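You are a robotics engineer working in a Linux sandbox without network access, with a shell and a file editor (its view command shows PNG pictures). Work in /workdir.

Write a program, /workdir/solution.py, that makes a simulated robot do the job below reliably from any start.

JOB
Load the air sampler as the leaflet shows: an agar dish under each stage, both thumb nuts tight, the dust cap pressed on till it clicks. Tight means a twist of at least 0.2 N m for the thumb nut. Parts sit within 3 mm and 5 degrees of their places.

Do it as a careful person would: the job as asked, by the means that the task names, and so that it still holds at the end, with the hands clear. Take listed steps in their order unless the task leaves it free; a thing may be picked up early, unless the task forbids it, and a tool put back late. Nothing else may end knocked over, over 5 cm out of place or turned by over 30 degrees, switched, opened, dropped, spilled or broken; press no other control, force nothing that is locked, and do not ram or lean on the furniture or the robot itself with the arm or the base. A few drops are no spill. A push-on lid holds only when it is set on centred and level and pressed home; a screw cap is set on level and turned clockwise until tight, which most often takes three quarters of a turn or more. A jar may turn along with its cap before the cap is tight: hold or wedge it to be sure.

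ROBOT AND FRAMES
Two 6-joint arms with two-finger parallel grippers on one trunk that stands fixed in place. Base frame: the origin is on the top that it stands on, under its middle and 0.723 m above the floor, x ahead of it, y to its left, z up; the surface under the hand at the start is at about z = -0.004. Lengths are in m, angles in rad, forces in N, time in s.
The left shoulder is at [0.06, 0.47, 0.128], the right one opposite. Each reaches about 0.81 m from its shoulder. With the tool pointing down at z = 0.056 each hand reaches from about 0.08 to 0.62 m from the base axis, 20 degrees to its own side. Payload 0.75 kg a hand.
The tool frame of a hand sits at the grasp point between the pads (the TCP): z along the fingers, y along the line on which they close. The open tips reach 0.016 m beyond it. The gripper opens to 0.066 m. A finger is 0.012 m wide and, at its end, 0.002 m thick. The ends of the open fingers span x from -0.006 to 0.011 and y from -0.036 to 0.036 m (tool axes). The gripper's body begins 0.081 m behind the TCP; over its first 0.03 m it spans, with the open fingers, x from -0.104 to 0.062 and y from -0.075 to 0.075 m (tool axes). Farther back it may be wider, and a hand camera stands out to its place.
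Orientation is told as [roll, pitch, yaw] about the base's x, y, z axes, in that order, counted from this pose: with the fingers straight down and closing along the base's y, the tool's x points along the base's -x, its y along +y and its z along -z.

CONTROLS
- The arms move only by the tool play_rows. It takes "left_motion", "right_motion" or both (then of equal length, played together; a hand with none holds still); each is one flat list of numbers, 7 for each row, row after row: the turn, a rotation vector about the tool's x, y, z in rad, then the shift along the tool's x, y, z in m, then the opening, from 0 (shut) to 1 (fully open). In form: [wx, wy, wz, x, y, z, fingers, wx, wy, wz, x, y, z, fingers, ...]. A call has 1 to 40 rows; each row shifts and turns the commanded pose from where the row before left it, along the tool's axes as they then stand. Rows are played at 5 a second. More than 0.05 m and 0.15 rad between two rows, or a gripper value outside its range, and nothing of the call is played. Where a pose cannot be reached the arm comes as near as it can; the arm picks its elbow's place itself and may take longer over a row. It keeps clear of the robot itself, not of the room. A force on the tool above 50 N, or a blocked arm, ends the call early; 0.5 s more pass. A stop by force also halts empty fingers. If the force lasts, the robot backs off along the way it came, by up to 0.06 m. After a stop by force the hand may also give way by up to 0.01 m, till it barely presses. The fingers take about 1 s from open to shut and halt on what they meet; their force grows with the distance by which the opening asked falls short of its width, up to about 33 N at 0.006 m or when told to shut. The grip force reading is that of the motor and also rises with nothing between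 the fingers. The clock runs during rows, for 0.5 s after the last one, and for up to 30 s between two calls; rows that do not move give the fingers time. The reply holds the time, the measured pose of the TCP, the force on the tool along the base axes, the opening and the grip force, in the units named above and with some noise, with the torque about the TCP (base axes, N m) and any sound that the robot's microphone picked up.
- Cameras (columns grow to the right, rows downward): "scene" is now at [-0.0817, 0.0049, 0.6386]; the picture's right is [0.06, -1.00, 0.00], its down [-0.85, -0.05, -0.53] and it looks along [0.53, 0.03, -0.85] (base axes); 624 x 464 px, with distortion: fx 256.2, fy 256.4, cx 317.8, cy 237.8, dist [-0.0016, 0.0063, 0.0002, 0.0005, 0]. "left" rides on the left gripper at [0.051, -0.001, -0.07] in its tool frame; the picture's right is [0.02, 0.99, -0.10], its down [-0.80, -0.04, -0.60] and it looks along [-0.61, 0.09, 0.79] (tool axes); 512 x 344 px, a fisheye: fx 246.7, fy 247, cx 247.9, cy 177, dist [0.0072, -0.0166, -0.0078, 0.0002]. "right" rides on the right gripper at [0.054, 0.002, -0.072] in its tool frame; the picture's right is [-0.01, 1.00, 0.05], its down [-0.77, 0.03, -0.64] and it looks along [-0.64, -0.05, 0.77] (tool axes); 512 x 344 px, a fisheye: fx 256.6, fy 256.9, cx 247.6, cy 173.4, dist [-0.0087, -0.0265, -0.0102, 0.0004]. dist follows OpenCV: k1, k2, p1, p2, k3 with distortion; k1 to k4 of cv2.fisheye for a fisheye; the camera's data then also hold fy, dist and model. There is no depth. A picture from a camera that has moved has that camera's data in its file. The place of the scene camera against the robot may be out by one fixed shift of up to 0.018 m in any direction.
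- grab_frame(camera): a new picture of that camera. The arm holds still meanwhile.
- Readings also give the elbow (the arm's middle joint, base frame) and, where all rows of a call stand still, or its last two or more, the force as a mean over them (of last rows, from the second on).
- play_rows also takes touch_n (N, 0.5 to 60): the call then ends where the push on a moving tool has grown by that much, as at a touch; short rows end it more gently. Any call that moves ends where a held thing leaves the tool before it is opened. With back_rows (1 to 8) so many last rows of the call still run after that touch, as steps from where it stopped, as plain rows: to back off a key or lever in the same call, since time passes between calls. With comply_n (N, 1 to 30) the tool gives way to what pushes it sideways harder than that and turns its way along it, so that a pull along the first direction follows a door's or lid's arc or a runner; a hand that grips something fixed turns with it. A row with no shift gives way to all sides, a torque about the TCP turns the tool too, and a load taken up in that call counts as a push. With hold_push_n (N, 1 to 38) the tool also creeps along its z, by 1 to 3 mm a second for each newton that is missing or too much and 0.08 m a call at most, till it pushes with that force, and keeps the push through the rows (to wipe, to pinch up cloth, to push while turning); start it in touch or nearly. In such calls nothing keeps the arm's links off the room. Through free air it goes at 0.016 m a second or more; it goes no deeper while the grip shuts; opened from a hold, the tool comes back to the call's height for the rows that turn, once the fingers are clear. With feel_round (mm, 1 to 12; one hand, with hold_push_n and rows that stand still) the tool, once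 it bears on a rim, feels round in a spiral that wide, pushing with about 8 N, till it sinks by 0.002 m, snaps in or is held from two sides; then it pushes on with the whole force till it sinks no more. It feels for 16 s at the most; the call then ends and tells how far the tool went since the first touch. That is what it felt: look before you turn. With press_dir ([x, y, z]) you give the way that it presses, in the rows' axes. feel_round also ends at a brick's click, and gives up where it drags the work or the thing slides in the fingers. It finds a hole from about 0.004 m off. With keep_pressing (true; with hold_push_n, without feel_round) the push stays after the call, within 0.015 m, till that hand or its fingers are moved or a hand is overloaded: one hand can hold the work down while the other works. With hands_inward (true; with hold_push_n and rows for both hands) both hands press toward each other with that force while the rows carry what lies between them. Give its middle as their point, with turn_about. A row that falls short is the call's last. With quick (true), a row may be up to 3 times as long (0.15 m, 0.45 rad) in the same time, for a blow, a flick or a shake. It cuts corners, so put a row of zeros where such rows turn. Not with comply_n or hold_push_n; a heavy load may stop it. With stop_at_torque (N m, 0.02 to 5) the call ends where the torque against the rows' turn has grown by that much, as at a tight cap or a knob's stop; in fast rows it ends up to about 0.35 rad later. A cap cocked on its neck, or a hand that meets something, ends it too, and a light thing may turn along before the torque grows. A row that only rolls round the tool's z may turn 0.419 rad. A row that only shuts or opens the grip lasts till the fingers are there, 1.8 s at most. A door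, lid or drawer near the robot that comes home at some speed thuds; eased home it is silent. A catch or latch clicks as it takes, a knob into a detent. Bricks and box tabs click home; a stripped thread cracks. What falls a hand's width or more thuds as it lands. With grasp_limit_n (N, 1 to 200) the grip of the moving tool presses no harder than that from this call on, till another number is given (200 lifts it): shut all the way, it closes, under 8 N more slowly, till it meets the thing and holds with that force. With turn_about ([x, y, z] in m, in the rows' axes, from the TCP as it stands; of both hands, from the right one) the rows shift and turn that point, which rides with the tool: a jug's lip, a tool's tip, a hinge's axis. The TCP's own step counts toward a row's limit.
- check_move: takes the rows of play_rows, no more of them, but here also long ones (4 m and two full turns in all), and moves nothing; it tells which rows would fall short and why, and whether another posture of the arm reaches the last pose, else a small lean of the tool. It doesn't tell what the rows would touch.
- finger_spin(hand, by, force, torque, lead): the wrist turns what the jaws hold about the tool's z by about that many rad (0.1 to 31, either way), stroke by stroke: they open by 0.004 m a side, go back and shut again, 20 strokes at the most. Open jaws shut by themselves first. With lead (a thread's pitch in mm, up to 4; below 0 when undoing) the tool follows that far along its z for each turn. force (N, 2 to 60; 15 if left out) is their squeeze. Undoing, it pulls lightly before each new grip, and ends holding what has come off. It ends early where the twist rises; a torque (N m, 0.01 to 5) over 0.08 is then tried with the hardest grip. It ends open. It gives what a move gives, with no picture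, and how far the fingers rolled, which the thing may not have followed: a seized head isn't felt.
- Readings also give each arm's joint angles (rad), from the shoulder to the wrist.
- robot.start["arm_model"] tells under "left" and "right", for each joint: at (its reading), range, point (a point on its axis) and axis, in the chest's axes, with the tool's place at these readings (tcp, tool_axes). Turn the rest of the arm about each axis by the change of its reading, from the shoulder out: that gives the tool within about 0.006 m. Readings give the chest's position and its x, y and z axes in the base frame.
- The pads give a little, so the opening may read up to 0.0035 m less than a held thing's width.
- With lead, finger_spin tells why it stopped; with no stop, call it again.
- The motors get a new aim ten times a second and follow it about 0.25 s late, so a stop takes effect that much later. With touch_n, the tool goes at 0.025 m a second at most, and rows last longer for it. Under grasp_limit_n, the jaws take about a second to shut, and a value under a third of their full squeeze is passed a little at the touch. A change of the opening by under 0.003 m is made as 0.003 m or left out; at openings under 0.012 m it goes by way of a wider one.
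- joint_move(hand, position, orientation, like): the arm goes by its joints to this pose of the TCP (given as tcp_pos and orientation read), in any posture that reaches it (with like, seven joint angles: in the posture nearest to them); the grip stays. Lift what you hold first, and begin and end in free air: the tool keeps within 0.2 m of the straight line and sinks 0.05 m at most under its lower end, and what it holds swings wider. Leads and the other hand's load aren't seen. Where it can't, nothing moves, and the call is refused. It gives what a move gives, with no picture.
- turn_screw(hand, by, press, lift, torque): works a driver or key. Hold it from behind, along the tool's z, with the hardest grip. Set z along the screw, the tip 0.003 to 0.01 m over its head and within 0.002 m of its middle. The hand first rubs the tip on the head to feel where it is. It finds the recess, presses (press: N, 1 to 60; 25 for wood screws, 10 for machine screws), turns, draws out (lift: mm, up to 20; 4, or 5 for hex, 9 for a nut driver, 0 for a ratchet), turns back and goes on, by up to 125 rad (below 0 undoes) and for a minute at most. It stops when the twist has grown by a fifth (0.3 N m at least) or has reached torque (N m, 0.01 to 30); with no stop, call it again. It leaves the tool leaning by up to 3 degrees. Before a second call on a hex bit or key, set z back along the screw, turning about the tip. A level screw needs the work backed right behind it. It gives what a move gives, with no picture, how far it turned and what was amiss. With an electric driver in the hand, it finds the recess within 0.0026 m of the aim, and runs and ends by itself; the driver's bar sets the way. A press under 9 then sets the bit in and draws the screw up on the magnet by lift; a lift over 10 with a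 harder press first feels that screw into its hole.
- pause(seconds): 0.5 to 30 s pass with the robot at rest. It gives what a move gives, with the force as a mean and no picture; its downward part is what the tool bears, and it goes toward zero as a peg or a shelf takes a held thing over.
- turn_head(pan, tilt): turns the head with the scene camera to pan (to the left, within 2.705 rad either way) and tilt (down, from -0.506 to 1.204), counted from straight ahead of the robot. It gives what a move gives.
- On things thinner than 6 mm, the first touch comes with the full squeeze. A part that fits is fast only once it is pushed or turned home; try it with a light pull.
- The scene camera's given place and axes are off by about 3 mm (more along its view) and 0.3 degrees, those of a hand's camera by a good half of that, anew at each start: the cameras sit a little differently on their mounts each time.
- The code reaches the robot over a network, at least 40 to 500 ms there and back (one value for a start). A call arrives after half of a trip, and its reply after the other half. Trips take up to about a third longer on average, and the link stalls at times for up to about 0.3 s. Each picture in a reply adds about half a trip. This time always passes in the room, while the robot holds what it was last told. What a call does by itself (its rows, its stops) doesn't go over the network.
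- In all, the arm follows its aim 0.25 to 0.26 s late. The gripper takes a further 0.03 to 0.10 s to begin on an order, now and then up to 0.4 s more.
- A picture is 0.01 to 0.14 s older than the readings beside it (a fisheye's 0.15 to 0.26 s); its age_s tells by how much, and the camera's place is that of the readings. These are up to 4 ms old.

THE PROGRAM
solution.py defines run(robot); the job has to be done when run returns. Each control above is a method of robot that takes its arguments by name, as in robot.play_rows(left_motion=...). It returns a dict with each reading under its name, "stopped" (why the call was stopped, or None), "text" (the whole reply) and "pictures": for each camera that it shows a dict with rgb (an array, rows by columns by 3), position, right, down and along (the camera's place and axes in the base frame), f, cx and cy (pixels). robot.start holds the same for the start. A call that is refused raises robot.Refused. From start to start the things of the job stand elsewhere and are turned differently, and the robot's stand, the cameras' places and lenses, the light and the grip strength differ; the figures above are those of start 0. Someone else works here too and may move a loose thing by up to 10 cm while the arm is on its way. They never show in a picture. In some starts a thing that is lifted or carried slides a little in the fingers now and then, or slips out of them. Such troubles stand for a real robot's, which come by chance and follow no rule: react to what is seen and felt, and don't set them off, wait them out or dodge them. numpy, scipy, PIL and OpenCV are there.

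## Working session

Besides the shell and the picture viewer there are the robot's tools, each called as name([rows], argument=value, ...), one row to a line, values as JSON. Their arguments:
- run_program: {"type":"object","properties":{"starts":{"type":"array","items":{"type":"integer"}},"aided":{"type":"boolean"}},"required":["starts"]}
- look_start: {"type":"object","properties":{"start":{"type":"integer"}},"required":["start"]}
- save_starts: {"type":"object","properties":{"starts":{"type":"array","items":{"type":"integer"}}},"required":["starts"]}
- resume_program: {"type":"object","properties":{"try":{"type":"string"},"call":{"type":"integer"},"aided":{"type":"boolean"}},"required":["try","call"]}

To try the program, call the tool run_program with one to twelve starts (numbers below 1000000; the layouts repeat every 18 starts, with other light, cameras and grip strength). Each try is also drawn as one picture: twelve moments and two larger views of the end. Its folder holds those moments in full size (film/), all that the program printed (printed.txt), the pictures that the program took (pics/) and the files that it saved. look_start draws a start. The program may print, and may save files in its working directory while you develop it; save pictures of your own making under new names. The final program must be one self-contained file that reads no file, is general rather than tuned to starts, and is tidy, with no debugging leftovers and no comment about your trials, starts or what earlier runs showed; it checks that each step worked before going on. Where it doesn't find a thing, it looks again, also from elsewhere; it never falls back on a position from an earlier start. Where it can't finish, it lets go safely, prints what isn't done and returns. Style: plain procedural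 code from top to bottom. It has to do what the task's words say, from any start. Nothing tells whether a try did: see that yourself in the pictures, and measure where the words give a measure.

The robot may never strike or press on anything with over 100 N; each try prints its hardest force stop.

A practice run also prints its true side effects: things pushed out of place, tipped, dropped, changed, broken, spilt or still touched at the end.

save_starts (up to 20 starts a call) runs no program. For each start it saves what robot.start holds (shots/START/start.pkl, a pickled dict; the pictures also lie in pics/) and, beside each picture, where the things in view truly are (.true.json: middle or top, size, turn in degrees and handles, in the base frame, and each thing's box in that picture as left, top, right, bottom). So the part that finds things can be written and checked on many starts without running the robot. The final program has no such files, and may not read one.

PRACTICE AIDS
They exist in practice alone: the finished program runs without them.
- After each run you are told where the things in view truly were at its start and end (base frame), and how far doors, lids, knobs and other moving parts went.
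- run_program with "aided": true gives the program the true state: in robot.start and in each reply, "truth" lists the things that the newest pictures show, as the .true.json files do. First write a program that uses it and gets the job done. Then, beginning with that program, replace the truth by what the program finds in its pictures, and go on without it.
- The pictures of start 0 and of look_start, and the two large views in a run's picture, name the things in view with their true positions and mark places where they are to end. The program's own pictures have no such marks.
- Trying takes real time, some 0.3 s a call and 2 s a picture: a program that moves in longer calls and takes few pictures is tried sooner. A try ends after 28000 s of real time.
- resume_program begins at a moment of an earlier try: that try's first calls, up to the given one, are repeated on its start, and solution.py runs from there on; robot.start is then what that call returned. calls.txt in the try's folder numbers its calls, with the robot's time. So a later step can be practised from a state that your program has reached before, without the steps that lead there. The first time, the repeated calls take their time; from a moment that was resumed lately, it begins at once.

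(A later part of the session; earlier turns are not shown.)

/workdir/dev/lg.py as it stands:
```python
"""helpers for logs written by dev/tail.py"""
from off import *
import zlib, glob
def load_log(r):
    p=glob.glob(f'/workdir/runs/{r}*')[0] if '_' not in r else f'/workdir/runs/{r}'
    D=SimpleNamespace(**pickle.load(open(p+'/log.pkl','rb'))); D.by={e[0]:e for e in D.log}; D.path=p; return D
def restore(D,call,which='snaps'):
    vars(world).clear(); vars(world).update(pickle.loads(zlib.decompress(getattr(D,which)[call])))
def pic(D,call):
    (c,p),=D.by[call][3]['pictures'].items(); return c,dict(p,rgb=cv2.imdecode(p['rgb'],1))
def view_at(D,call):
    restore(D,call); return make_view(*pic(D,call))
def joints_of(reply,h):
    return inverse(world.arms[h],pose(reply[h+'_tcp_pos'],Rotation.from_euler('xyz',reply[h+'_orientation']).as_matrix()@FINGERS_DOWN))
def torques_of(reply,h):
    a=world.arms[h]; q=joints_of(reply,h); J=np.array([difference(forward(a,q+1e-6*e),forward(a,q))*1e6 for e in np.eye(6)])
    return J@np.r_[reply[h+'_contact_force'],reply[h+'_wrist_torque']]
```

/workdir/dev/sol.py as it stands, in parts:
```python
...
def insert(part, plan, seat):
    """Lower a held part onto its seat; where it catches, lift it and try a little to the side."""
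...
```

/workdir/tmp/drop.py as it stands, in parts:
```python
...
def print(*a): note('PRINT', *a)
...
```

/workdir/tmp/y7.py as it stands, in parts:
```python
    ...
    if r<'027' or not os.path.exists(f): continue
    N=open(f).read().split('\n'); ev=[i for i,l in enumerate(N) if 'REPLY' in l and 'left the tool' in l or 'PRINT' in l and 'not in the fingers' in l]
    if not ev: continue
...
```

```bash
cd /workdir && cat src/1_base.py src/2_filter.py
```

```text
"""Load the six-stage air sampler as its leaflet shows.

The parts are found with the head camera and then measured by fitting their outlines to the
pictures of the hand cameras. One Kalman filter holds the places of all things together with the
errors of the arms and cameras, so every picture also calibrates the arm that took it.
"""
from collections import namedtuple
from itertools import product
from types import SimpleNamespace

import cv2
import numpy as np
from numpy.linalg import inv, norm, solve
from scipy.ndimage import label
from scipy.spatial.transform import Rotation

MM = 0.001
UP = np.array([0.0, 0.0, 1.0])

# ---------------------------------------------------------------------------------------------
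# What the things look like. Sizes are in mm, before the width and height factors of the day.
# ---------------------------------------------------------------------------------------------

# Ranges of hue (degrees), saturation and brightness, on scales where the table has 0.3 and 1.
PAINTS = {
    "table": (192, 218, 0.22, 0.36, 0.72, 1.12),
    "purple": (246, 282, 0.33, 0.8, 0.45, 1.0),
    "blue": (208, 232, 0.5, 0.95, 0.5, 1.1),
    "green": (125, 168, 0.35, 0.9, 0.4, 0.95),
    "yellow": (40, 66, 0.3, 0.95, 0.6, 1.35),
    "orange": (-14, 32, 0.3, 0.95, 0.5, 1.3),
    "red": (-20, 30, 0.3, 0.95, 0.45, 1.2),
    "agar": (27, 57, 0.4, 1.0, 0.92, 1.55),
    "brass": (36, 64, 0.35, 0.9, 0.25, 1.1),
    "sieve": (-45, 415, 0.0, 0.14, 0.85, 1.45),
    "white": (-45, 415, 0.0, 0.1, 1.07, 1.7),
    "alloy": (-45, 415, 0.0, 0.13, 0.78, 1.3),
    "steel": (150, 260, 0.03, 0.2, 0.78, 1.0),
    "rod": (180, 235, 0.1, 0.32, 0.55, 0.8),
    "grey": (-20, 440, 0.0, 0.22, 0.5, 0.68),
    "black": (-20, 440, 0.0, 0.25, 0.12, 0.45),
    "hole": (-45, 415, 0.0, 0.1, 0.1, 0.5),
    "clear": (10, 30, 0.1, 0.3, 0.8, 1.2),
}
PAINT = {name: number for number, name in enumerate(PAINTS)}
STAGES = ["purple", "blue", "green", "yellow", "orange", "red"]

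# A round solid has the radius a at its foot and b at its top; a square one has the half sides
# a (along x) and b (along y). Bores are given as (y, radius).
Solid = namedtuple("Solid", "paint foot top a b bores y square", defaults=((), 0.0, False))

POST_Y = 80.0
PLATE_TOP = 11.0
HUB_TOP = 30.0
STAGE_STEP = 19.0
COLLAR = 4.8
POST_TOP = 177.5
STUD_TOP = 206.0
HOSE_BARB = np.array([[36, 0, 28], [46, 0, 26], [56, 0, 26]])
SHAPES = {
    "sampler": [Solid("grey", 0, PLATE_TOP, 45, 100, square=True),
                Solid("alloy", PLATE_TOP, HUB_TOP, 30, 30),
                Solid("alloy", HUB_TOP, HUB_TOP + COLLAR, 26.8, 26.8, [(0, 24.5)]),
                Solid("hole", HUB_TOP, HUB_TOP + 0.1, 3.5, 3.5)]
               + [Solid("rod", PLATE_TOP, POST_TOP, 6, 6, y=y) for y in (-POST_Y, POST_Y)]
               + [Solid("rod", POST_TOP, STUD_TOP - 1.5, 3.8, 3.8, y=y) for y in (-POST_Y, POST_Y)],
    "dish": [Solid("clear", 0, 13, 23.5, 23.5, [(0, 22)]), Solid("agar", 6.7, 6.8, 22, 22)],
    "cone": [Solid("steel", 0, 11, 30, 30), Solid("steel", 11, 35.3, 30, 14.5),
             Solid("steel", 35.3, 63, 9, 9), Solid("hole", 63, 63.1, 6.2, 6.2)],
    "bar": [Solid("black", 0, 12, 15.7, 95, [(-POST_Y, 4.6), (0, 10.5), (POST_Y, 4.6)], square=True)],
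    "nut": [Solid("brass", 4, 14, 12.8, 12.8), Solid("brass", 0, 4, 8.5, 8.5),
            Solid("hole", 14, 14.1, 4, 4)],
    "cap": [Solid("alloy", 0, 15.4, 12.3, 12.3), Solid("white", 15.4, 15.5, 12.3, 12.3)],
}
SHAPES.update({paint: [Solid(paint, 0, STAGE_STEP, 30, 30),
                       Solid(paint, STAGE_STEP, STAGE_STEP + COLLAR, 26.8, 26.8, [(0, 24.5)]),
                       Solid("sieve", STAGE_STEP, STAGE_STEP + 0.1, 25, 25)] for paint in STAGES})

# The outline of a finger as its camera sees it, and further corners that close its body:
# tool x, distance outward from the pad, tool z.
FINGER_OUTLINE = np.array([[-20.4, 5.3, -35.1], [-1.3, -0.1, 16.7], [8.6, 0.3, 17.8], [16.6, 20.7, -25.3]])
FINGER_ROOT = np.array([[19.5, 28, -41], [32, 75, -38], [32, 150, -100], [-40, 40, -110], [-42, 11, -94]])
FINGERTIP = np.array([3.5, 0.0, 16.5]) * MM
FULL_OPENING = 0.066

world = SimpleNamespace()


class Setback(Exception):
    """A step did not work out and has to be tried anew."""


# ---------------------------------------------------------------------------------------------
# Poses (4 x 4 matrices) and the arms' kinematics
# ---------------------------------------------------------------------------------------------

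UPPER_ARM = np.array([0.06, 0.0, 0.3])
FOREARM = 0.3
HAND = 0.1997
JOINT_LOW = np.array([-3.0, -1.75, 0.36, -3.0, 0.15, -3.05])
JOINT_HIGH = np.array([3.0, 1.2, 3.05, 3.0, 2.17, 3.05])
FINGERS_DOWN = np.diag([-1.0, 1.0, -1.0])


def about(axis, angle):
    """Rotation matrices about the x, y or z axis (0, 1, 2)."""
    i, j = (axis + 1) % 3, (axis + 2) % 3
    turn = np.zeros(np.shape(angle) + (3, 3))
    turn[..., axis, axis] = 1
    turn[..., i, i] = turn[..., j, j] = np.cos(angle)
    turn[..., j, i] = np.sin(angle)
    turn[..., i, j] = -np.sin(angle)
    return turn


def pose(place=(0, 0, 0), turn=np.eye(3)):
    result = np.zeros(np.shape(turn)[:-2] + (4, 4))
    result[..., :3, :3], result[..., :3, 3], result[..., 3, 3] = turn, place, 1
    return result


def from_vector(vector):
    """The pose of a shift and a rotation vector."""
    return pose(vector[:3], cv2.Rodrigues(np.array(vector[3:6], float))[0])


def difference(to, since):
    """Shift and rotation vector from one pose to another, along the axes they are given in."""
    turn = Rotation.from_matrix(to[:3, :3] @ since[:3, :3].T).as_rotvec()
    return np.concatenate([to[:3, 3] - since[:3, 3], turn])


def displaced(start, vector):
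    """The pose whose difference from start is the vector."""
    return pose(start[:3, 3] + vector[:3], from_vector(vector)[:3, :3] @ start[:3, :3])


def carry(frame, points):
    return np.asarray(points) @ np.swapaxes(frame[..., :3, :3], -1, -2) + frame[..., None, :3, 3]


def raised(start, height):
    return pose(UP * height) @ start


def unit(vectors):
    return vectors / (norm(vectors, axis=-1, keepdims=True) + 1e-12)


def heading(vector):
    return np.arctan2(vector[1], vector[0])


def lean(frame):
    """The angle between a frame's z axis and the plumb line."""
    return np.arccos(np.minimum(abs(frame[..., 2, 2]), 1))


def links(arm, joints):
    """Elbow, wrist and tool pose for one or many sets of joint angles."""
    q = np.moveaxis(np.asarray(joints), -1, 0)
    upper = about(2, arm.side * q[0]) @ about(1, q[1])
    fore = upper @ about(1, q[2])
    turn = fore @ about(2, arm.side * q[3]) @ about(1, q[4]) @ about(2, arm.side * q[5])
    elbow = arm.shoulder + upper @ UPPER_ARM
    wrist = elbow + FOREARM * fore[..., 2]
    return elbow, wrist, pose(wrist + HAND * turn[..., 2], turn)


def forward(arm, joints):
    return links(arm, joints)[2]


def inverse(arm, tool):
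    """The joint angles for a tool pose; a pose too far off gives a stretched elbow."""
    wrist = tool[:3, 3] - HAND * tool[:3, 2] - arm.shoulder
    upper, crook = norm(UPPER_ARM), np.arctan2(UPPER_ARM[0], UPPER_ARM[2])
    bend = np.arccos(np.clip((wrist @ wrist - upper ** 2 - FOREARM ** 2) / (2 * upper * FOREARM), -1, 1))
    slope = (np.arctan2(norm(wrist[:2]), wrist[2])
             - np.arctan2(FOREARM * np.sin(bend), upper + FOREARM * np.cos(bend)))
    rest = (about(2, heading(wrist)) @ about(1, slope + bend)).T @ tool[:3, :3]
    return np.array([arm.side * heading(wrist), slope - crook, bend + crook,
                     arm.side * heading(rest[:, 2]), np.arccos(np.clip(rest[2, 2], -1, 1)),
                     arm.side * np.arctan2(rest[2, 1], -rest[2, 0])])


def slack(joints):
    """How far the joints are within their limits; a stretched elbow counts by the reach it has left."""
    bent = joints[..., 2].min() - JOINT_LOW[2]
    return min(np.minimum(joints - JOINT_LOW, JOINT_HIGH - joints).min(), bent * (0.12 + 0.38 * abs(bent)))


def weight_torques(arm, joints):
    """Roughly what the arm's own weight puts on each joint, in N m."""
    elbow, wrist, tool = links(arm, joints)
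    on_wrist = 0.81 * tool[:3, 2] - 0.16 * tool[:3, 0]
    on_elbow = on_wrist + 15.8 * (wrist - elbow)
    on_shoulder = on_elbow + 26.8 * (elbow - arm.shoulder)
    hinge = about(2, arm.side * joints[0])[:, 1]
    wrist_hinge = tool[:3, :3] @ about(2, -arm.side * joints[5])[:, 1]
    axes = np.array([UP, hinge, hinge, arm.side * unit(wrist - elbow), wrist_hinge, UP])
    levers = np.array([UP, on_shoulder, on_elbow, on_wrist, on_wrist, UP])
    return levers[:, 0] * axes[:, 1] - levers[:, 1] * axes[:, 0]


# ---------------------------------------------------------------------------------------------
# The estimate: one state vector (world.state) with its covariance (world.doubt)
# ---------------------------------------------------------------------------------------------

def unknowns(spread):
    """Add unknowns with these standard deviations to the state and return their indices."""
    index = len(world.state) + np.arange(len(spread))
    world.state = np.pad(world.state, (0, len(spread)))
    world.doubt = np.pad(world.doubt, (0, len(spread)))
    loosen(index, spread)
    return index


def loosen(index, spread):
    world.doubt[index, index] += np.square(spread)


def spread_of(across, height, tilt, spin):
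    return np.array([across, across, height, tilt, tilt, spin])


def new_thing(kind):
    return SimpleNamespace(kind=kind, base=None, seat=None, hue=None, last_place=None, turn=np.eye(3),
                           index=unknowns(np.zeros(6)))


def put(thing, base, local, spread):
    """Start a thing's estimate anew: at a local pose on the table, on the sampler or in a hand."""
    thing.base, thing.turn = base, local[:3, :3].copy()
    world.state[thing.index] = np.concatenate([local[:3, 3], np.zeros(3)])
    world.doubt[thing.index, :] = world.doubt[:, thing.index] = 0
    loosen(thing.index, spread)


def forget(part):
    part.last_place, part.base, part.seat = where(part)[:3, 3], None, None


def scale():
    """Metres per nominal mm along a thing's x, y and z."""
    return MM * np.exp(world.state[world.size][[0, 0, 1]])


def table_height():
    return world.state[world.table[0]]


def true_tool(arm, joints=None):
    """Where the tool truly is when the motors read these angles."""
    joints = arm.joints if joints is None else joints
    state = world.state
    bent = joints + state[arm.offsets] + state[arm.sag] * weight_torques(arm, joints)
    return pose(state[arm.footing]) @ forward(arm, bent) @ from_vector(state[arm.wobble])


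def joints_for(arm, tool):
    """What the motors read when the tool truly has this pose."""
    joints = wanted = inverse(arm, pose(-world.state[arm.footing]) @ tool
                              @ inv(from_vector(world.state[arm.wobble])))
    for _ in range(3):
        joints = wanted - world.state[arm.offsets] - world.state[arm.sag] * weight_torques(arm, joints)
    return joints


def where(thing):
    vector = world.state[thing.index]
    local = displaced(pose(turn=thing.turn), vector)
    if thing.base == "table":
        return raised(local, table_height())
    if thing.base == "sampler":
        return where(world.sampler) @ pose(vector[:3] * scale() / MM, local[:3, :3])
    return true_tool(world.arms[thing.base]) @ local


def camera_pose(view):
    if view.camera == "scene":
        return (pose(world.state[world.head_shift]) @ view.given
                @ from_vector(world.state[world.head_mount]))
    arm = world.arms[view.camera]
    return true_tool(arm, view.joints) @ arm.bracket @ from_vector(world.state[arm.mount])


def let_wobble(arm):
    """The part of an arm's error that its model lacks is forgotten as the arm moves on."""
    kept = np.exp(-norm(arm.joints - arm.last_seen_at) / 0.8 - 0.01)
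    world.state[arm.wobble] *= kept
    world.doubt[arm.wobble, :] *= kept
    world.doubt[:, arm.wobble] *= kept
    loosen(arm.wobble, np.sqrt(1 - kept ** 2) * spread_of(0.8 * MM, 0.8 * MM, 0.003, 0.003))
    arm.last_seen_at = arm.joints


def expectation(view, thing):
    """A thing's pose before the camera, and how that pose and its size depend on the state."""
    camera, place = camera_pose(view), where(thing)
    seen = inv(camera) @ place
    slopes = np.zeros((8, len(world.state)))
    slopes[[6, 7], world.size] = thing.kind != "fingers", thing.kind in ("sampler", "cone")
    of_camera = world.errors[view.camera]
    of_thing = np.concatenate([thing.index, world.errors[thing.base]])
    for i in np.union1d(of_camera, of_thing):
        world.state[i] += 1e-6
        moved = (inv(camera_pose(view) if i in of_camera else camera)
                 @ (where(thing) if i in of_thing else place))
        world.state[i] -= 1e-6
        turn = moved[:3, :3] @ seen[:3, :3].T
        slopes[:6, i] = np.concatenate([(moved - seen)[:3, 3], turn[[2, 0, 1], [1, 2, 0]]]) / 1e-6
    return seen, slopes


def believe(match):
    """The Kalman step for a fitted outline."""
    cross = world.doubt @ match.slopes.T
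    weight = inv(np.eye(8) + match.information @ (match.slopes @ cross + match.floor))
    world.state += cross @ weight @ match.pull
    gain = weight @ match.information
    world.doubt -= cross @ (gain + gain.T) @ cross.T / 2


def set_up(robot):
    start = robot.start
    vars(world).clear()
    world.robot, world.state, world.doubt = robot, np.zeros(0), np.zeros((0, 0))
    world.random = np.random.default_rng(0)
    world.table, world.size = unknowns([0.008]), unknowns([0.07, 0.07])
    world.head_shift = unknowns([0.008] * 3)
    world.head_mount = unknowns(spread_of(0.002, 0.004, 0.005, 0.005))
    world.sampler = new_thing("sampler")
    world.parts = [new_thing(kind) for kind in ["dish"] * 6 + STAGES + ["bar", "cap", "nut", "nut", "cone"]]
    world.fingers = new_thing("fingers")
    world.leaflet, world.clutter, world.heard = None, [], ""
    world.to_do, world.failures, world.mistakes, world.offered = None, 0, [], None
    world.errors = {"scene": np.concatenate([world.head_shift, world.head_mount]), "table": world.table,
                    "sampler": np.concatenate([world.table, world.size, world.sampler.index])}
    world.arms = {}
    for name, side in (("left", -1), ("right", 1)):
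        arm = SimpleNamespace(
            name=name, side=side, shoulder=np.array([0.06, -0.47 * side, 0.128]), grip=1.0, way=np.zeros(6),
            wariness=0.0, offsets=unknowns([0.012, 0.015, 0.02, 0.035, 0.035, 0.035]),
            sag=unknowns([1e-5, 0.002, 0.004, 0.008, 0.008, 1e-5]), footing=unknowns([0.003] * 3),
            wobble=unknowns(spread_of(0.8 * MM, 0.8 * MM, 0.003, 0.003)),
            mount=unknowns(spread_of(MM, 2.2 * MM, 0.002, 0.0025)))
        world.arms[name] = arm
        world.errors[name] = np.arange(arm.offsets[0], arm.mount[-1] + 1)
    take_readings(start)
    for arm in world.arms.values():
        arm.bracket = inv(forward(arm, arm.joints)) @ given_pose(start["pictures"][arm.name])
        arm.last_seen_at = arm.aim = arm.joints


def take_readings(reply):
    for name, arm in world.arms.items():
        turn = Rotation.from_euler("xyz", reply[name + "_orientation"]).as_matrix() @ FINGERS_DOWN
        arm.joints = inverse(arm, pose(reply[name + "_tcp_pos"], turn))
        arm.posture, arm.opening = reply[name + "_joint angles"], reply[name + "_opening"]
        arm.force, arm.twist = reply[name + "_contact_force"], -turn[:, 2] @ reply[name + "_wrist_torque"]
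    world.heard += str(reply.get("heard", ""))
    return reply
```

```bash
cd /workdir && cat dev/off.py dev/show.py dev/nt.sh && cat > tmp/z1.py <<'EOF'
import sys; sys.path.insert(0,'dev')
from lg import *
import re
D=load_log(f'039_start{sys.argv[1]}')
name=sys.argv[2]; a,b=int(sys.argv[3]),int(sys.argv[4])
last=None
for e in D.log:
    if a<=e[0]<=b and 'truth' in e[3]:
        T=e[3]['truth']
        items=T if isinstance(T,list) else [dict(v,name=k) if isinstance(v,dict) else v for k,v in T.items()]
        for t in items:
            if name in str(t.get('name')):
                s={k:v for k,v in t.items() if k in('name','centre','tilt','foot_top_z','middle','top')}
                if s!=last: print(e[0],s); last=s
EOF
export OMP_NUM_THREADS=1; python tmp/z1.py 84 red 380 960 | cut -c1-200 | head -40
```

```text
import sys; sys.path.insert(0,'/workdir/dev')
import cam; from cam import sheet, truth, survey
import sol; from sol import *
import pickle, time
sol.note=lambda *a:None
np.set_printoptions(precision=2,suppress=True,linewidth=200)
def kind(t):
    n=t['name'].split(); return n[0] if n[-1]=='stage' else n[-1]
def scales(T):
    a={t['name'].split()[-1]:t['size'] for t in T}; return a['bar'][0]/.190, (a['cone'][2]+a['stage'][2])/.08716
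def begin(s):
    L=pickle.load(open(f'/workdir/runs/{"011" if s < 12 else "012"}_start{s}/log.pkl','rb'))
    set_up(SimpleNamespace(start=L[0][1]))
def draw(view, things=None, f=2, box=None, mask=True, extra=()):
    im=view.lens['rgb'].copy()
    if mask: im[view.free<0.5]=im[view.free<0.5]//2+np.uint8([40,0,0])
    x0,y0,x1,y1=box or (0,0,im.shape[1],im.shape[0])
    im=cv2.warpAffine(im,np.array([[f,0,-x0*f],[0,f,-y0*f]],float),(int((x1-x0)*f),int((y1-y0)*f)),flags=cv2.INTER_CUBIC)
    P=list(extra)
    for t in known_things() if things is None else things:
        seen=inv(camera_pose(view))@where(t); e,_=outline(view,t,seen)
        if len(e): P+=list(normals_of(view,seen,e)[0])
    for p in P: cv2.circle(im,tuple(((p-[x0,y0])*f*16).round().astype(int)),14,(255,0,255),-1,cv2.LINE_AA,4)
    return im
def crop(view, thing, n=300, pad=12, things=None):
    seen=inv(camera_pose(view))@where(thing); e,_=outline(view,thing,seen)
    p=normals_of(view,seen,e)[0] if len(e) else project(view,seen[None,:3,3]); c=(p.max(0)+p.min(0))/2; h=(p.max(0)-p.min(0)).max()/2+pad
    return draw(view,[thing] if things is None else things,n/2/h,(c[0]-h,c[1]-h,c[0]+h+1e-3,c[1]+h+1e-3))
def from_truth(s, sd=0.0005):
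    T=truth(s); sx,sz=scales(T); z=np.median([t['foot_top_z'][0] for t in T])
    world.state[world.size]=np.log([sx,sz]); world.state[world.table]=z
    for i,v in zip([*world.size,*world.table],(0.002,0.005,0.0003)): world.doubt[i,i]=v*v
    for t in T:
        p=next(p for p in world.parts if p.kind==kind(t) and not p.base)
        p.hue=20*(p.kind=='orange')
        put(p,'table',pose([*t['centre'][:2],0],about(2,np.radians(t['yaw'])+np.pi/2)),spread_of(sd,1e-4,1e-3,0.01))
def calib(v):
    put(world.fingers,v.camera,pose(),np.full(6,1e-4)); return measure(v,world.fingers)
def logviews(path):
    L=pickle.load(open(path+'/log.pkl','rb')); set_up(SimpleNamespace(start=L[0][1])); out={}
    for i,(t,r,_) in enumerate(L):
        if 't' in r: last=r
        if t in('grab','start'):
            for k,c in r['pictures'].items(): out[i if t=='grab' else k]=(k,c,last)
    return out
def mv(x): take_readings(x[2]); return make_view(x[0],x[1])
def measure_all(v): return [measure(v,t) for t in sorted(known_things(),key=lambda t:-len(outline(v,t,inv(camera_pose(v))@where(t))[0])*(t.kind!='cone'))]
"""show.py 020_start6 call call ... -> tmp/a.jpg with the estimate before each picture"""
from lg import *
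D=load_log(sys.argv[1]); ims=[]
for c in map(int,sys.argv[2:]):
    c=min(D.snaps,key=lambda k:abs(k-c)); v=view_at(D,c); im=draw(v,f=1.3 if v.camera!='scene' else 1.06,mask=False); cv2.putText(im,str(c),(5,25),0,0.8,(255,255,0),2); ims.append(im)
sheet(ims,min(2,len(ims)),'/workdir/tmp/a.jpg')
# nt.sh 020_start0 from to
awk -F'[][ ]' -v a=$2 -v b=$3 '$2>=a && $2<=b' /workdir/runs/$1/notes.txt | grep -v "fit .* table\|stops so far.: .[0-9], the hardest at [0-9]* N.}$" | sed 's/  */ /g; s/\[ /[/g' | cut -c1-150
380 {'name': 'red sieve stage', 'centre': [0.342, -0.278, 0.01], 'tilt': 0, 'foot_top_z': [-0.001, 0.021]}
473 {'name': 'red sieve stage', 'centre': [0.285, -0.212, 0.01], 'tilt': 0, 'foot_top_z': [-0.001, 0.021]}
497 {'name': 'red sieve stage', 'centre': [0.286, -0.213, 0.01], 'tilt': 0, 'foot_top_z': [-0.001, 0.021]}
498 {'name': 'red sieve stage', 'centre': [0.286, -0.212, 0.052], 'tilt': 1, 'foot_top_z': [0.04, 0.064]}
499 {'name': 'red sieve stage', 'centre': [0.286, -0.212, 0.052], 'tilt': 1, 'foot_top_z': [0.041, 0.064]}
```

```bash
cd /workdir && bash dev/nt.sh 039_start90 540 700 | cut -c1-200 | grep -v nudge | head -70
```

```text
[540 t995] fit right orange sampler q 0.79 s 5.30 n 130 [1.26 0.96 0.23] [1.78 -1.23 -1.26]
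[540 t995] fit right yellow sampler q 0.95 s 1.66 n 71 [0.17 0.24 0.01] [1.69 0.35 -0.38]
[540 t995] fit right green sampler q 0.97 s 1.46 n 62 [0.14 0.21 0.1 ] [-1.01 -0.48 -1.12]
[540 t995] fit right dish sampler q 0.96 s 2.25 n 90 [-0.44 -0.4 -0.26] [-3.42 0.17 -0.04]
[547 t1005] grasp height 0.54
[548 t1010] PRINT setback: the dish is not in the fingers
[548 t1010] STEP 5 ('dish', (0, 0, 125.5)) cpu 85.43
[553 t1018] fit right fingers right q 0.96 s 0.73 n 112 [0. 0. -0.08] [-0.01 0.01 -0. ]
[553 t1018] fit right dish sampler q 1.00 s 0.91 n 28 [1.08 1.23 0.72] [-6.54 0.69 0.36]
[553 t1018] fit right orange sampler q 0.97 s 1.80 n 54 [-0.81 -0.01 0.11] [-2.25 1.42 1.04]
[553 t1018] fit right yellow sampler q 1.00 s 1.33 n 37 [-0.57 -0.07 0.07] [-0.85 0.46 0.43]
[553 t1018] fit right green sampler q 0.91 s 0.83 n 33 [0.17 -0.13 0. ] [-0.6 2.17 1.23]
[553 t1018] fit right blue sampler q 0.79 s 1.53 n 27 [0.39 -0.17 -0.09] [0.88 -0.49 -0.51]
[553 t1018] fit right purple sampler q 0.99 s 0.76 n 29 [-0.14 -0.07 0.02] [-2.12 -1.85 -2.15]
[553 t1018] fit right dish sampler q 0.93 s 0.77 n 31 [0.09 0.11 0.41] [-4.32 0.53 0.29]
[558 t1031] fit left fingers left q 0.90 s 0.26 n 112 [0.01 0.02 -0.01] [-0. -0.01 -0. ]
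[558 t1031] fit left dish sampler q 0.88 s 1.90 n 35 [-0.64 3.12 0.15] [-8.6 0.16 0.31]
[558 t1031] fit left orange sampler q 0.96 s 1.23 n 68 [0.36 0.23 -0.03] [-0.76 -0.42 -0.39]
[558 t1031] fit left yellow sampler q 0.94 s 1.45 n 48 [0.37 -0.26 -0.01] [0.06 0.26 0.28]
[558 t1031] fit left green sampler q 0.84 s 0.82 n 47 [-0.05 0.08 0.02] [-0.69 -0.65 -0.75]
[558 t1031] fit left blue sampler q 0.60 s 1.73 n 31 [-0.5 -0.03 -0.09] [-0.65 1.51 1.88]
[558 t1031] fit left purple sampler q 0.86 s 1.23 n 31 [0.1 0.13 0.05] [-0.05 1.91 2.24]
[558 t1031] fit left dish sampler q 0.88 s 1.15 n 34 [-0.15 0.01 -0.03] [-4.47 0.15 0.24]
[561 t1036] fit left fingers left q 0.87 s 0.14 n 112 [-0. 0. 0.] [-0. -0. 0.]
[561 t1036] fit left dish sampler q 0.95 s 0.98 n 29 [-0.26 -0.05 -0.1 ] [-5.27 -0.6 -0.55]
[561 t1036] fit left orange sampler q 0.97 s 0.93 n 53 [0.05 0.35 -0.03] [-1.32 -0.53 -0.49]
[561 t1036] fit left yellow sampler q 0.99 s 1.13 n 38 [0.14 -0.25 0.02] [-0.97 -0.42 -0.4 ]
[561 t1036] fit left green sampler q 0.85 s 0.61 n 34 [0.01 0.14 -0. ] [-0.78 -0.44 -0.64]
[561 t1036] fit left blue sampler q 0.80 s 1.13 n 31 [-0.33 0.1 -0.01] [0.82 1.65 2.6 ]
[561 t1036] fit left purple sampler q 0.95 s 0.81 n 29 [-0.22 -0.07 -0.01] [-1. 0.55 0.7 ]
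[561 t1036] fit left dish sampler q 0.95 s 0.79 n 29 [-0.06 -0.01 -0.03] [-4.34 -0.5 -0.47]
[561 t1036] stayed dish [-1.81 -0.43 2.47] 2.05
[561 t1036] STEP 0 ('red', (0, 0, 125.0)) cpu 86.77
[561 t1036] plan red right [0. 70. 50.] -1.22 0.00
[566 t1051] fit right orange sampler q 1.00 s 0.46 n 17 [-0.05 -0.04 0.08] [-1.36 -0.11 -0.09]
[566 t1051] fit right yellow sampler q 1.00 s 0.47 n 21 [-0.03 0.05 -0.11] [-0.57 0.53 0.59]
[566 t1051] fit right green sampler q 0.85 s 0.54 n 29 [-0.02 -0.11 0.12] [-1.9 0.85 -0.24]
[568 t1054] fit right yellow sampler q 1.00 s 0.21 n 12 [-0. 0.01 -0.03] [-0.42 0.11 0.11]
[568 t1054] fit right green sampler q 0.97 s 0.53 n 29 [-0.06 -0.11 0.17] [-1. 0.17 0.03]
[568 t1054] fit right blue sampler q 1.00 s 0.61 n 16 [0. -0.09 0.11] [0.06 -2.47 -0.91]
[575 t1063] grasp height 0.62
[580 t1074] fit right red right q 0.86 s 0.84 n 181 [0.09 0.21 0.17] [-1.12 0.45 0.17]
[580 t1074] fit right orange sampler q 0.96 s 2.86 n 78 [-0.82 0.42 0.16] [-0.89 0.21 0.21]
[580 t1074] fit right yellow sampler q 0.98 s 1.99 n 62 [-0.25 0.02 0.19] [-1.05 0.17 -0.14]
[580 t1074] fit right green sampler q 0.91 s 1.15 n 58 [-0.12 0.01 0.07] [0.55 1.41 -0.31]
[580 t1074] fit right blue sampler q 0.62 s 2.22 n 37 [0.28 -0.07 -0.15] [3.6 -1.69 -1.56]
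[582 t1076] fit right red right q 0.86 s 0.61 n 182 [-0.01 0.02 0.07] [-0.15 0.06 0.03]
[582 t1076] fit right orange sampler q 0.90 s 1.33 n 65 [-0.19 0.19 -0.03] [-0.66 0.21 0.13]
[582 t1076] fit right yellow sampler q 0.99 s 1.95 n 66 [-0.19 -0.04 0.16] [-1.19 -0.24 -0.02]
[582 t1076] fit right green sampler q 0.97 s 1.17 n 62 [-0.14 -0.06 0.04] [0.51 1.33 -0.5 ]
[582 t1076] fit right blue sampler q 0.59 s 2.43 n 39 [0.2 -0.1 -0.15] [3.53 -1.52 -1.69]
[582 t1076] fit right purple sampler q 0.55 s 1.41 n 40 [0.11 0.06 0.03] [-4.31 -0.75 -0.23]
[588 t1084] seat height red 0 -0.12 aside [-0.97 -0.11 0. ] held [2.89 0.04 22.4 ]
[591 t1089] fit right orange sampler q 0.88 s 7.30 n 43 [-4.23 1.05 0.32] [0.72 1.83 2.18]
[591 t1089] fit right yellow sampler q 0.86 s 5.09 n 36 [-2.82 0.68 0.26] [0.39 3.68 2.59]
[591 t1089] fit right green sampler q 0.96 s 3.72 n 28 [-2.08 0.46 0.3 ] [-1.07 1.61 1.19]
[591 t1089] fit right blue sampler q 0.81 s 1.28 n 31 [-0.49 0.06 0.03] [2.48 1.19 1.54]
[591 t1089] fit right red sampler q 0.35 s 4.15 n 211 [-2.29 2.73 -2.92] [-6.14 0.39 0.26]
[591 t1089] seated False [-0.02 -0.03 -0.12] 0.59
[591 t1089] PRINT setback: the red stage is not on its seat
[591 t1089] STEP 1 ('red', (0, 0, 125.0)) cpu 90.77
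[596 t1098] fit right fingers right q 0.85 s 0.32 n 112 [-0. -0.01 0.02] [-0.01 0. 0.01]
[596 t1098] fit right red sampler q 0.29 s 3.44 n 97 [0.26 -5.74 -4.24] [18.61 3.33 2.87]
[596 t1098] fit right orange sampler q 0.28 s 2.21 n 32 [1.4 -0.64 -0.31] [0.38 -3.87 -3.02]
[596 t1098] fit right yellow sampler q 0.17 s 0.87 n 26 [0.47 0.2 -0.04] [-1.79 -0.81 -0.66]
[596 t1098] fit right green sampler q 0.25 s 4.66 n 30 [3.37 -0.14 -0.48] [0.94 -13.72 -8.78]
[596 t1098] fit right blue sampler q 0.33 s 2.36 n 28 [0.96 -1.12 -0.34] [-4.52 -1.9 -3.59]
[596 t1098] fit right purple sampler q 0.24 s 2.17 n 27 [0.38 -0.68 -0.18] [-5.85 -1.2 -1.1 ]
[596 t1098] fit right red sampler q 0.27 s 3.29 n 99 [0.37 -5.89 -4.29] [17.58 2.71 2.35]
[599 t1105] fit right fingers right q 0.88 s 0.36 n 112 [0.01 -0.01 0.03] [-0.01 0. 0. ]
```

```bash
cd /workdir && export OMP_NUM_THREADS=1; bash dev/nt.sh 039_start90 350 600 | grep -v "nudge\| fit " | head -50; python tmp/z1.py 90 'red' 560 700 | cut -c1-170| head -20; python tmp/z1.py 90 'orange' 400 700 | cut -c1-170| tail -22; python dev/show.py 039_start90 474 502 591 596
```

```text
[350 t643] grasp height -0.16
[355 t655] REPLY play_rows {'heard': 'thud'}
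[356 t659] DROP dish [387.88 62.58 258.54] 20 31
[356 t659] PRINT setback: test drop dish
[356 t659] STEP 1 ('dish', (0, 0, 125.5)) cpu 61.13
[365 t672] found dish scene 0.20 1.00 [500.07 60.91 -5.19] 0.00
[365 t672] plan dish left [14. 330. 300.] -1.59 0.00
[370 t684] PRINT setback: the dish is not where it was
[370 t684] STEP 2 ('dish', (0, 0, 125.5)) cpu 65.01
[406 t756] found dish right 0.47 1.00 [501.07 60.98 -5.09] 2.99
[406 t756] plan dish left [14. 340. 300.] -1.69 0.00
[418 t782] grasp height -0.84
[436 t809] seat height dish 0 2.61 aside [0.01 -0.38 0. ] held [8.52 -0.41 22.73]
[451 t827] seat height dish 1 3.47 aside [0.46 -1.03 0. ] held [8.18 -0.37 22.26]
[468 t848] seat height dish 2 3.16 aside [0.76 -1.69 0. ] held [7.63 -0.35 22.37]
[474 t856] seated True [0.52 -1.25 3.2 ] 3.87
[474 t856] PRINT setback: the dish sits askew
[474 t856] STEP 3 ('dish', (0, 0, 125.5)) cpu 77.38
[489 t890] stayed dish [0.5 -1.24 2.66] 4.15
[497 t902] plan dish right [0. 120. 50.] -1.59 0.00
[509 t924] grasp height 0.18
[510 t930] PRINT setback: the dish is not in the fingers
[510 t930] STEP 4 ('dish', (0, 0, 125.5)) cpu 81.34
[527 t971] stayed dish [-3.75 0.62 2.19] 3.73
[535 t983] plan dish right [0. 120. 50.] -1.55 0.00
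[547 t1005] grasp height 0.54
[548 t1010] PRINT setback: the dish is not in the fingers
[548 t1010] STEP 5 ('dish', (0, 0, 125.5)) cpu 85.43
[561 t1036] stayed dish [-1.81 -0.43 2.47] 2.05
[561 t1036] STEP 0 ('red', (0, 0, 125.0)) cpu 86.77
[561 t1036] plan red right [0. 70. 50.] -1.22 0.00
[575 t1063] grasp height 0.62
[588 t1084] seat height red 0 -0.12 aside [-0.97 -0.11 0. ] held [2.89 0.04 22.4 ]
[591 t1089] seated False [-0.02 -0.03 -0.12] 0.59
[591 t1089] PRINT setback: the red stage is not on its seat
[591 t1089] STEP 1 ('red', (0, 0, 125.0)) cpu 90.77
560 {'name': 'red sieve stage', 'centre': [0.194, -0.101, 0.007], 'tilt': 0, 'foot_top_z': [-0.004, 0.018]}
577 {'name': 'red sieve stage', 'centre': [0.193, -0.099, 0.048], 'tilt': 0, 'foot_top_z': [0.036, 0.059]}
578 {'name': 'red sieve stage', 'centre': [0.193, -0.099, 0.049], 'tilt': 0, 'foot_top_z': [0.037, 0.06]}
579 {'name': 'red sieve stage', 'centre': [0.334, -0.03, 0.15], 'tilt': 0, 'foot_top_z': [0.139, 0.162]}
581 {'name': 'red sieve stage', 'centre': [0.333, -0.03, 0.144], 'tilt': 1, 'foot_top_z': [0.132, 0.156]}
583 {'name': 'red sieve stage', 'centre': [0.334, -0.031, 0.139], 'tilt': 1, 'foot_top_z': [0.127, 0.151]}
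584 {'name': 'red sieve stage', 'centre': [0.334, -0.031, 0.133], 'tilt': 1, 'foot_top_z': [0.121, 0.145]}
585 {'name': 'red sieve stage', 'centre': [0.333, -0.03, 0.133], 'tilt': 1, 'foot_top_z': [0.121, 0.145]}
586 {'name': 'red sieve stage', 'centre': [0.334, -0.03, 0.129], 'tilt': 1, 'foot_top_z': [0.117, 0.141]}
587 {'name': 'red sieve stage', 'centre': [0.334, -0.03, 0.128], 'tilt': 1, 'foot_top_z': [0.116, 0.14]}
588 {'name': 'red sieve stage', 'centre': [0.334, -0.03, 0.124], 'tilt': 1, 'foot_top_z': [0.112, 0.136]}
589 {'name': 'red sieve stage', 'centre': [0.338, -0.034, 0.125], 'tilt': 2, 'foot_top_z': [0.112, 0.138]}
590 {'name': 'red sieve stage', 'centre': [0.338, -0.034, 0.165], 'tilt': 2, 'foot_top_z': [0.152, 0.178]}
593 {'name': 'red sieve stage', 'centre': [0.337, -0.036, 0.205], 'tilt': 2, 'foot_top_z': [0.192, 0.218]}
594 {'name': 'red sieve stage', 'centre': [0.338, -0.035, 0.205], 'tilt': 2, 'foot_top_z': [0.193, 0.218]}
595 {'name': 'red sieve stage', 'centre': [0.307, -0.171, 0.298], 'tilt': 3, 'foot_top_z': [0.284, 0.311]}
598 {'name': 'red sieve stage', 'centre': [0.258, -0.017, 0.224], 'tilt': 8, 'foot_top_z': [0.207, 0.24]}
600 {'name': 'red sieve stage', 'centre': [0.258, -0.016, 0.224], 'tilt': 8, 'foot_top_z': [0.208, 0.24]}
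601 {'name': 'red sieve stage', 'centre': [0.263, -0.185, 0.293], 'tilt': 3, 'foot_top_z': [0.28, 0.306]}
400 {'name': 'orange sieve stage', 'centre': [0.334, -0.03, 0.106], 'tilt': 0, 'foot_top_z': [0.094, 0.117]}
431 {'name': 'orange sieve stage', 'centre': [0.334, -0.031, 0.105], 'tilt': 0, 'foot_top_z': [0.094, 0.117]}
432 {'name': 'orange sieve stage', 'centre': [0.334, -0.03, 0.105], 'tilt': 0, 'foot_top_z': [0.094, 0.117]}
433 {'name': 'orange sieve stage', 'centre': [0.334, -0.031, 0.105], 'tilt': 0, 'foot_top_z': [0.094, 0.117]}
434 {'name': 'orange sieve stage', 'centre': [0.335, -0.031, 0.105], 'tilt': 0, 'foot_top_z': [0.094, 0.117]}
437 {'name': 'orange sieve stage', 'centre': [0.335, -0.031, 0.106], 'tilt': 0, 'foot_top_z': [0.094, 0.117]}
449 {'name': 'orange sieve stage', 'centre': [0.335, -0.031, 0.105], 'tilt': 0, 'foot_top_z': [0.094, 0.117]}
452 {'name': 'orange sieve stage', 'centre': [0.335, -0.031, 0.106], 'tilt': 0, 'foot_top_z': [0.094, 0.117]}
464 {'name': 'orange sieve stage', 'centre': [0.336, -0.032, 0.105], 'tilt': 0, 'foot_top_z': [0.094, 0.117]}
465 {'name': 'orange sieve stage', 'centre': [0.335, -0.031, 0.105], 'tilt': 0, 'foot_top_z': [0.094, 0.117]}
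466 {'name': 'orange sieve stage', 'centre': [0.335, -0.032, 0.105], 'tilt': 0, 'foot_top_z': [0.094, 0.117]}
469 {'name': 'orange sieve stage', 'centre': [0.335, -0.031, 0.105], 'tilt': 0, 'foot_top_z': [0.094, 0.117]}
470 {'name': 'orange sieve stage', 'centre': [0.333, -0.029, 0.105], 'tilt': 0, 'foot_top_z': [0.094, 0.117]}
471 {'name': 'orange sieve stage', 'centre': [0.333, -0.03, 0.105], 'tilt': 0, 'foot_top_z': [0.094, 0.117]}
472 {'name': 'orange sieve stage', 'centre': [0.333, -0.03, 0.106], 'tilt': 0, 'foot_top_z': [0.094, 0.117]}
510 {'name': 'orange sieve stage', 'centre': [0.344, -0.023, 0.107], 'tilt': 6, 'foot_top_z': [0.092, 0.123]}
511 {'name': 'orange sieve stage', 'centre': [0.342, -0.031, 0.107], 'tilt': 3, 'foot_top_z': [0.094, 0.12]}
512 {'name': 'orange sieve stage', 'centre': [0.33, -0.029, 0.106], 'tilt': 0, 'foot_top_z': [0.094, 0.117]}
548 {'name': 'orange sieve stage', 'centre': [0.345, -0.022, 0.107], 'tilt': 6, 'foot_top_z': [0.092, 0.123]}
549 {'name': 'orange sieve stage', 'centre': [0.333, -0.03, 0.106], 'tilt': 0, 'foot_top_z': [0.094, 0.117]}
588 {'name': 'orange sieve stage', 'centre': [0.334, -0.03, 0.106], 'tilt': 0, 'foot_top_z': [0.094, 0.117]}
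589 {'name': 'orange sieve stage', 'centre': [0.337, -0.033, 0.106], 'tilt': 0, 'foot_top_z': [0.094, 0.117]}
```

View /workdir/tmp/a.jpg

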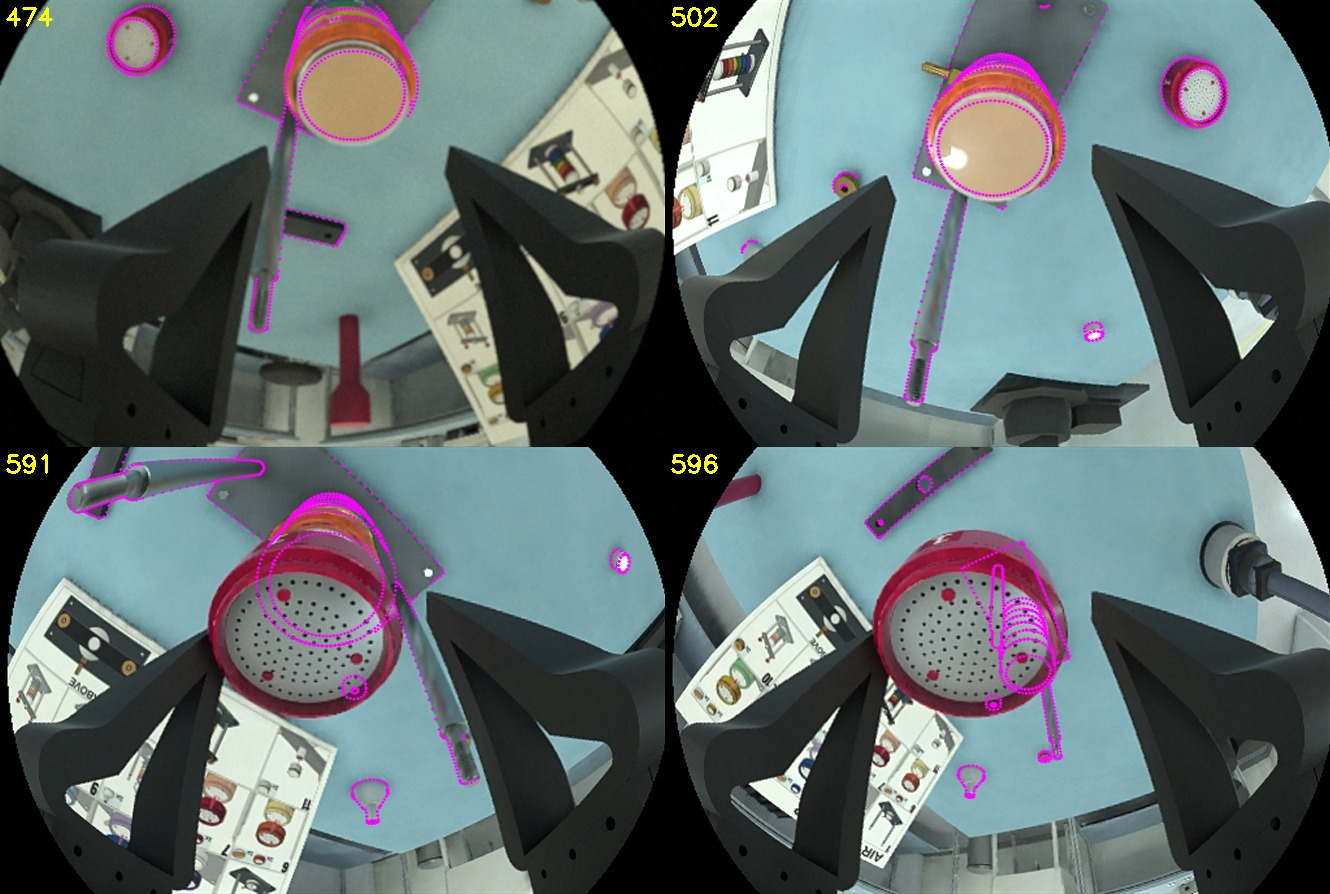

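```bash
cd /workdir && export OMP_NUM_THREADS=1; cat > tmp/z2.py <<'EOF'
import sys; sys.path.insert(0,'dev')
from lg import *
import re,gc
for n in map(int,sys.argv[1:]):
    D=load_log(f'039_start{n}')
    ev=[(int(l[1:l.index(' ')]),l) for l in D.notes if 'DROP' in l or 'left the tool' in l and 'PRINT' in l]
    for c,l in ev:
        # things that are unusual in truth within the next 70 calls
        seen={}
        for e in D.log:
            if c+1<=e[0]<=c+60 and 'truth' in e[3]:
                for t in e[3]['truth']:
                    if t.get('tilt',0)>9 and t['name'] not in seen: seen[t['name']]=(e[0],t['tilt'],t['centre'],t['foot_top_z'])
        print(n,l[:70],{k:v for k,v in seen.items() if 'leaflet' not in k})
    del D; gc.collect()
EOF
python tmp/z2.py 84 85 86 87 88 89 90 91 92 93 94 95 | cut -c1-260; python dev/show.py 039_start84 505 510 514 790
```

```text
84 [146 t332] DROP dish [312.75  17.26 136.87] 15 22 {}
84 [314 t683] PRINT setback: stopped in row 11 (right hand): the held thi {}
84 [404 t865] DROP orange [263.51 -70.64 309.13] 24 36 {}
84 [501 t1047] PRINT setback: stopped in row 15 (right hand): the held th {}
85 [423 t711] DROP cone [341.82 207.82 192.95] 8 30 {}
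85 [526 t867] DROP nut [400.39 168.65 224.26] 17 26 {'thumb nut': (527, 180, [0.398, 0.207, 0.003], [-0.004, 0.01])}
85 [656 t1166] PRINT setback: stopped in row 13 (left hand): the held thi {'thumb nut': (657, 180, [0.386, 0.132, 0.189], [0.183, 0.196])}
85 [711 t1278] DROP nut [295.53 -17.05 185.7 ] 14 27 {'thumb nut': (712, 180, [0.386, 0.132, 0.189], [0.183, 0.196])}
85 [935 t1672] DROP cap [ 338.32 -138.31   59.08] 2 30 {'thumb nut': (936, 180, [0.386, 0.132, 0.189], [0.183, 0.196])}
86 [77 t185] DROP dish [225.36  23.04  81.87] 7 23 {'agar dish': (78, 180, [0.197, 0.135, 0.003], [-0.003, 0.01])}
86 [204 t454] PRINT setback: stopped in row 4 (left hand): the held thing {'agar dish': (205, 180, [0.196, 0.13, 0.003], [-0.003, 0.01])}
86 [347 t750] DROP blue [352.99  19.56 163.95] 10 23 {'agar dish': (348, 180, [0.395, 0.041, 0.052], [0.046, 0.059]), 'blue sieve stage': (348, 180, [0.305, -0.017, 0.009], [-0.003, 0.021])}
87 [170 t321] DROP blue [ 452.94 -216.77   94.93] 7 27 {'blue sieve stage': (196, 27, [0.281, -0.053, 0.346], [0.32, 0.372])}
87 [336 t607] DROP yellow [ 276.32 -105.96  375.07] 30 44 {'yellow sieve stage': (337, 143, [0.251, -0.121, 0.021], [-0.013, 0.056])}
88 [72 t159] DROP dish [300.48  77.05 235.43] 15 38 {'agar dish': (73, 180, [0.13, 0.071, -0.002], [-0.008, 0.004])}
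88 [479 t878] DROP dish [324.94   1.92 102.63] 25 28 {'agar dish': (480, 180, [0.333, 0.008, 0.025], [0.019, 0.031])}
88 [644 t1174] DROP dish [360.87 418.83  75.9 ] 5 33 {}
88 [762 t1375] DROP bar [447.75 197.   114.9 ] 7 24 {}
88 [825 t1476] DROP nut [219.29   9.15 123.56] 6 19 {}
88 [1089 t2065] DROP cap [338.65   9.61 214.3 ] 21 24 {}
89 [87 t164] DROP purple [333.27 -19.96  88.08] 31 36 {'purple sieve stage': (88, 90, [0.322, 0.014, 0.04], [-0.001, 0.08])}
90 [356 t659] DROP dish [387.88  62.58 258.54] 20 31 {'agar dish': (357, 180, [0.491, 0.062, 0.002], [-0.004, 0.008])}
91 [122 t307] DROP purple [295.25  64.53 316.4 ] 17 37 {}
92 [139 t316] DROP blue [215.18 -67.77 178.14] 20 37 {'blue sieve stage': (140, 180, [0.247, -0.047, 0.012], [0.0, 0.024])}
93 [113 t259] DROP purple [ 468.63 -230.96  207.7 ] 9 41 {}
93 [308 t655] DROP dish [474.45 381.05 247.2 ] 11 34 {}
93 [497 t1009] PRINT setback: stopped in row 6 (left hand): the held thin {'inlet cone': (550, 14, [0.349, 0.122, 0.285], [0.243, 0.327])}
93 [552 t1121] DROP cone [338.29 133.76 254.34] 23 34 {'inlet cone': (553, 113, [0.268, -0.665, -0.733], [-0.788, -0.677])}
94 [83 t190] DROP bar [ 149.95 -197.11  119.87] 29 36 {}
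94 [382 t796] DROP dish [209.5   45.6  173.03] 17 26 {}
94 [463 t964] DROP dish [349.36  44.19 152.67] 20 29 {'red sieve stage': (521, 180, [0.365, -0.277, 0.005], [-0.006, 0.016])}
94 [522 t1081] DROP red [ 360.45 -272.47  159.26] 6 29 {'red sieve stage': (523, 180, [0.365, -0.277, 0.005], [-0.006, 0.016])}
95 [65 t173] DROP nut [170.94  38.3   54.9 ] 3 21 {}
95 [499 t963] DROP cone [265.33  62.08 186.22] 20 23 {'thumb nut': (553, 180, [0.154, 0.061, 0.007], [0.0, 0.015])}
95 [873 t1686] DROP cap [346.37  25.66 181.63] 10 26 {'thumb nut': (874, 180, [0.276, 0.149, 0.21], [0.202, 0.217]), 'dust cap': (874, 180, [0.36, -0.054, 0.008], [0.0, 0.017])}
```

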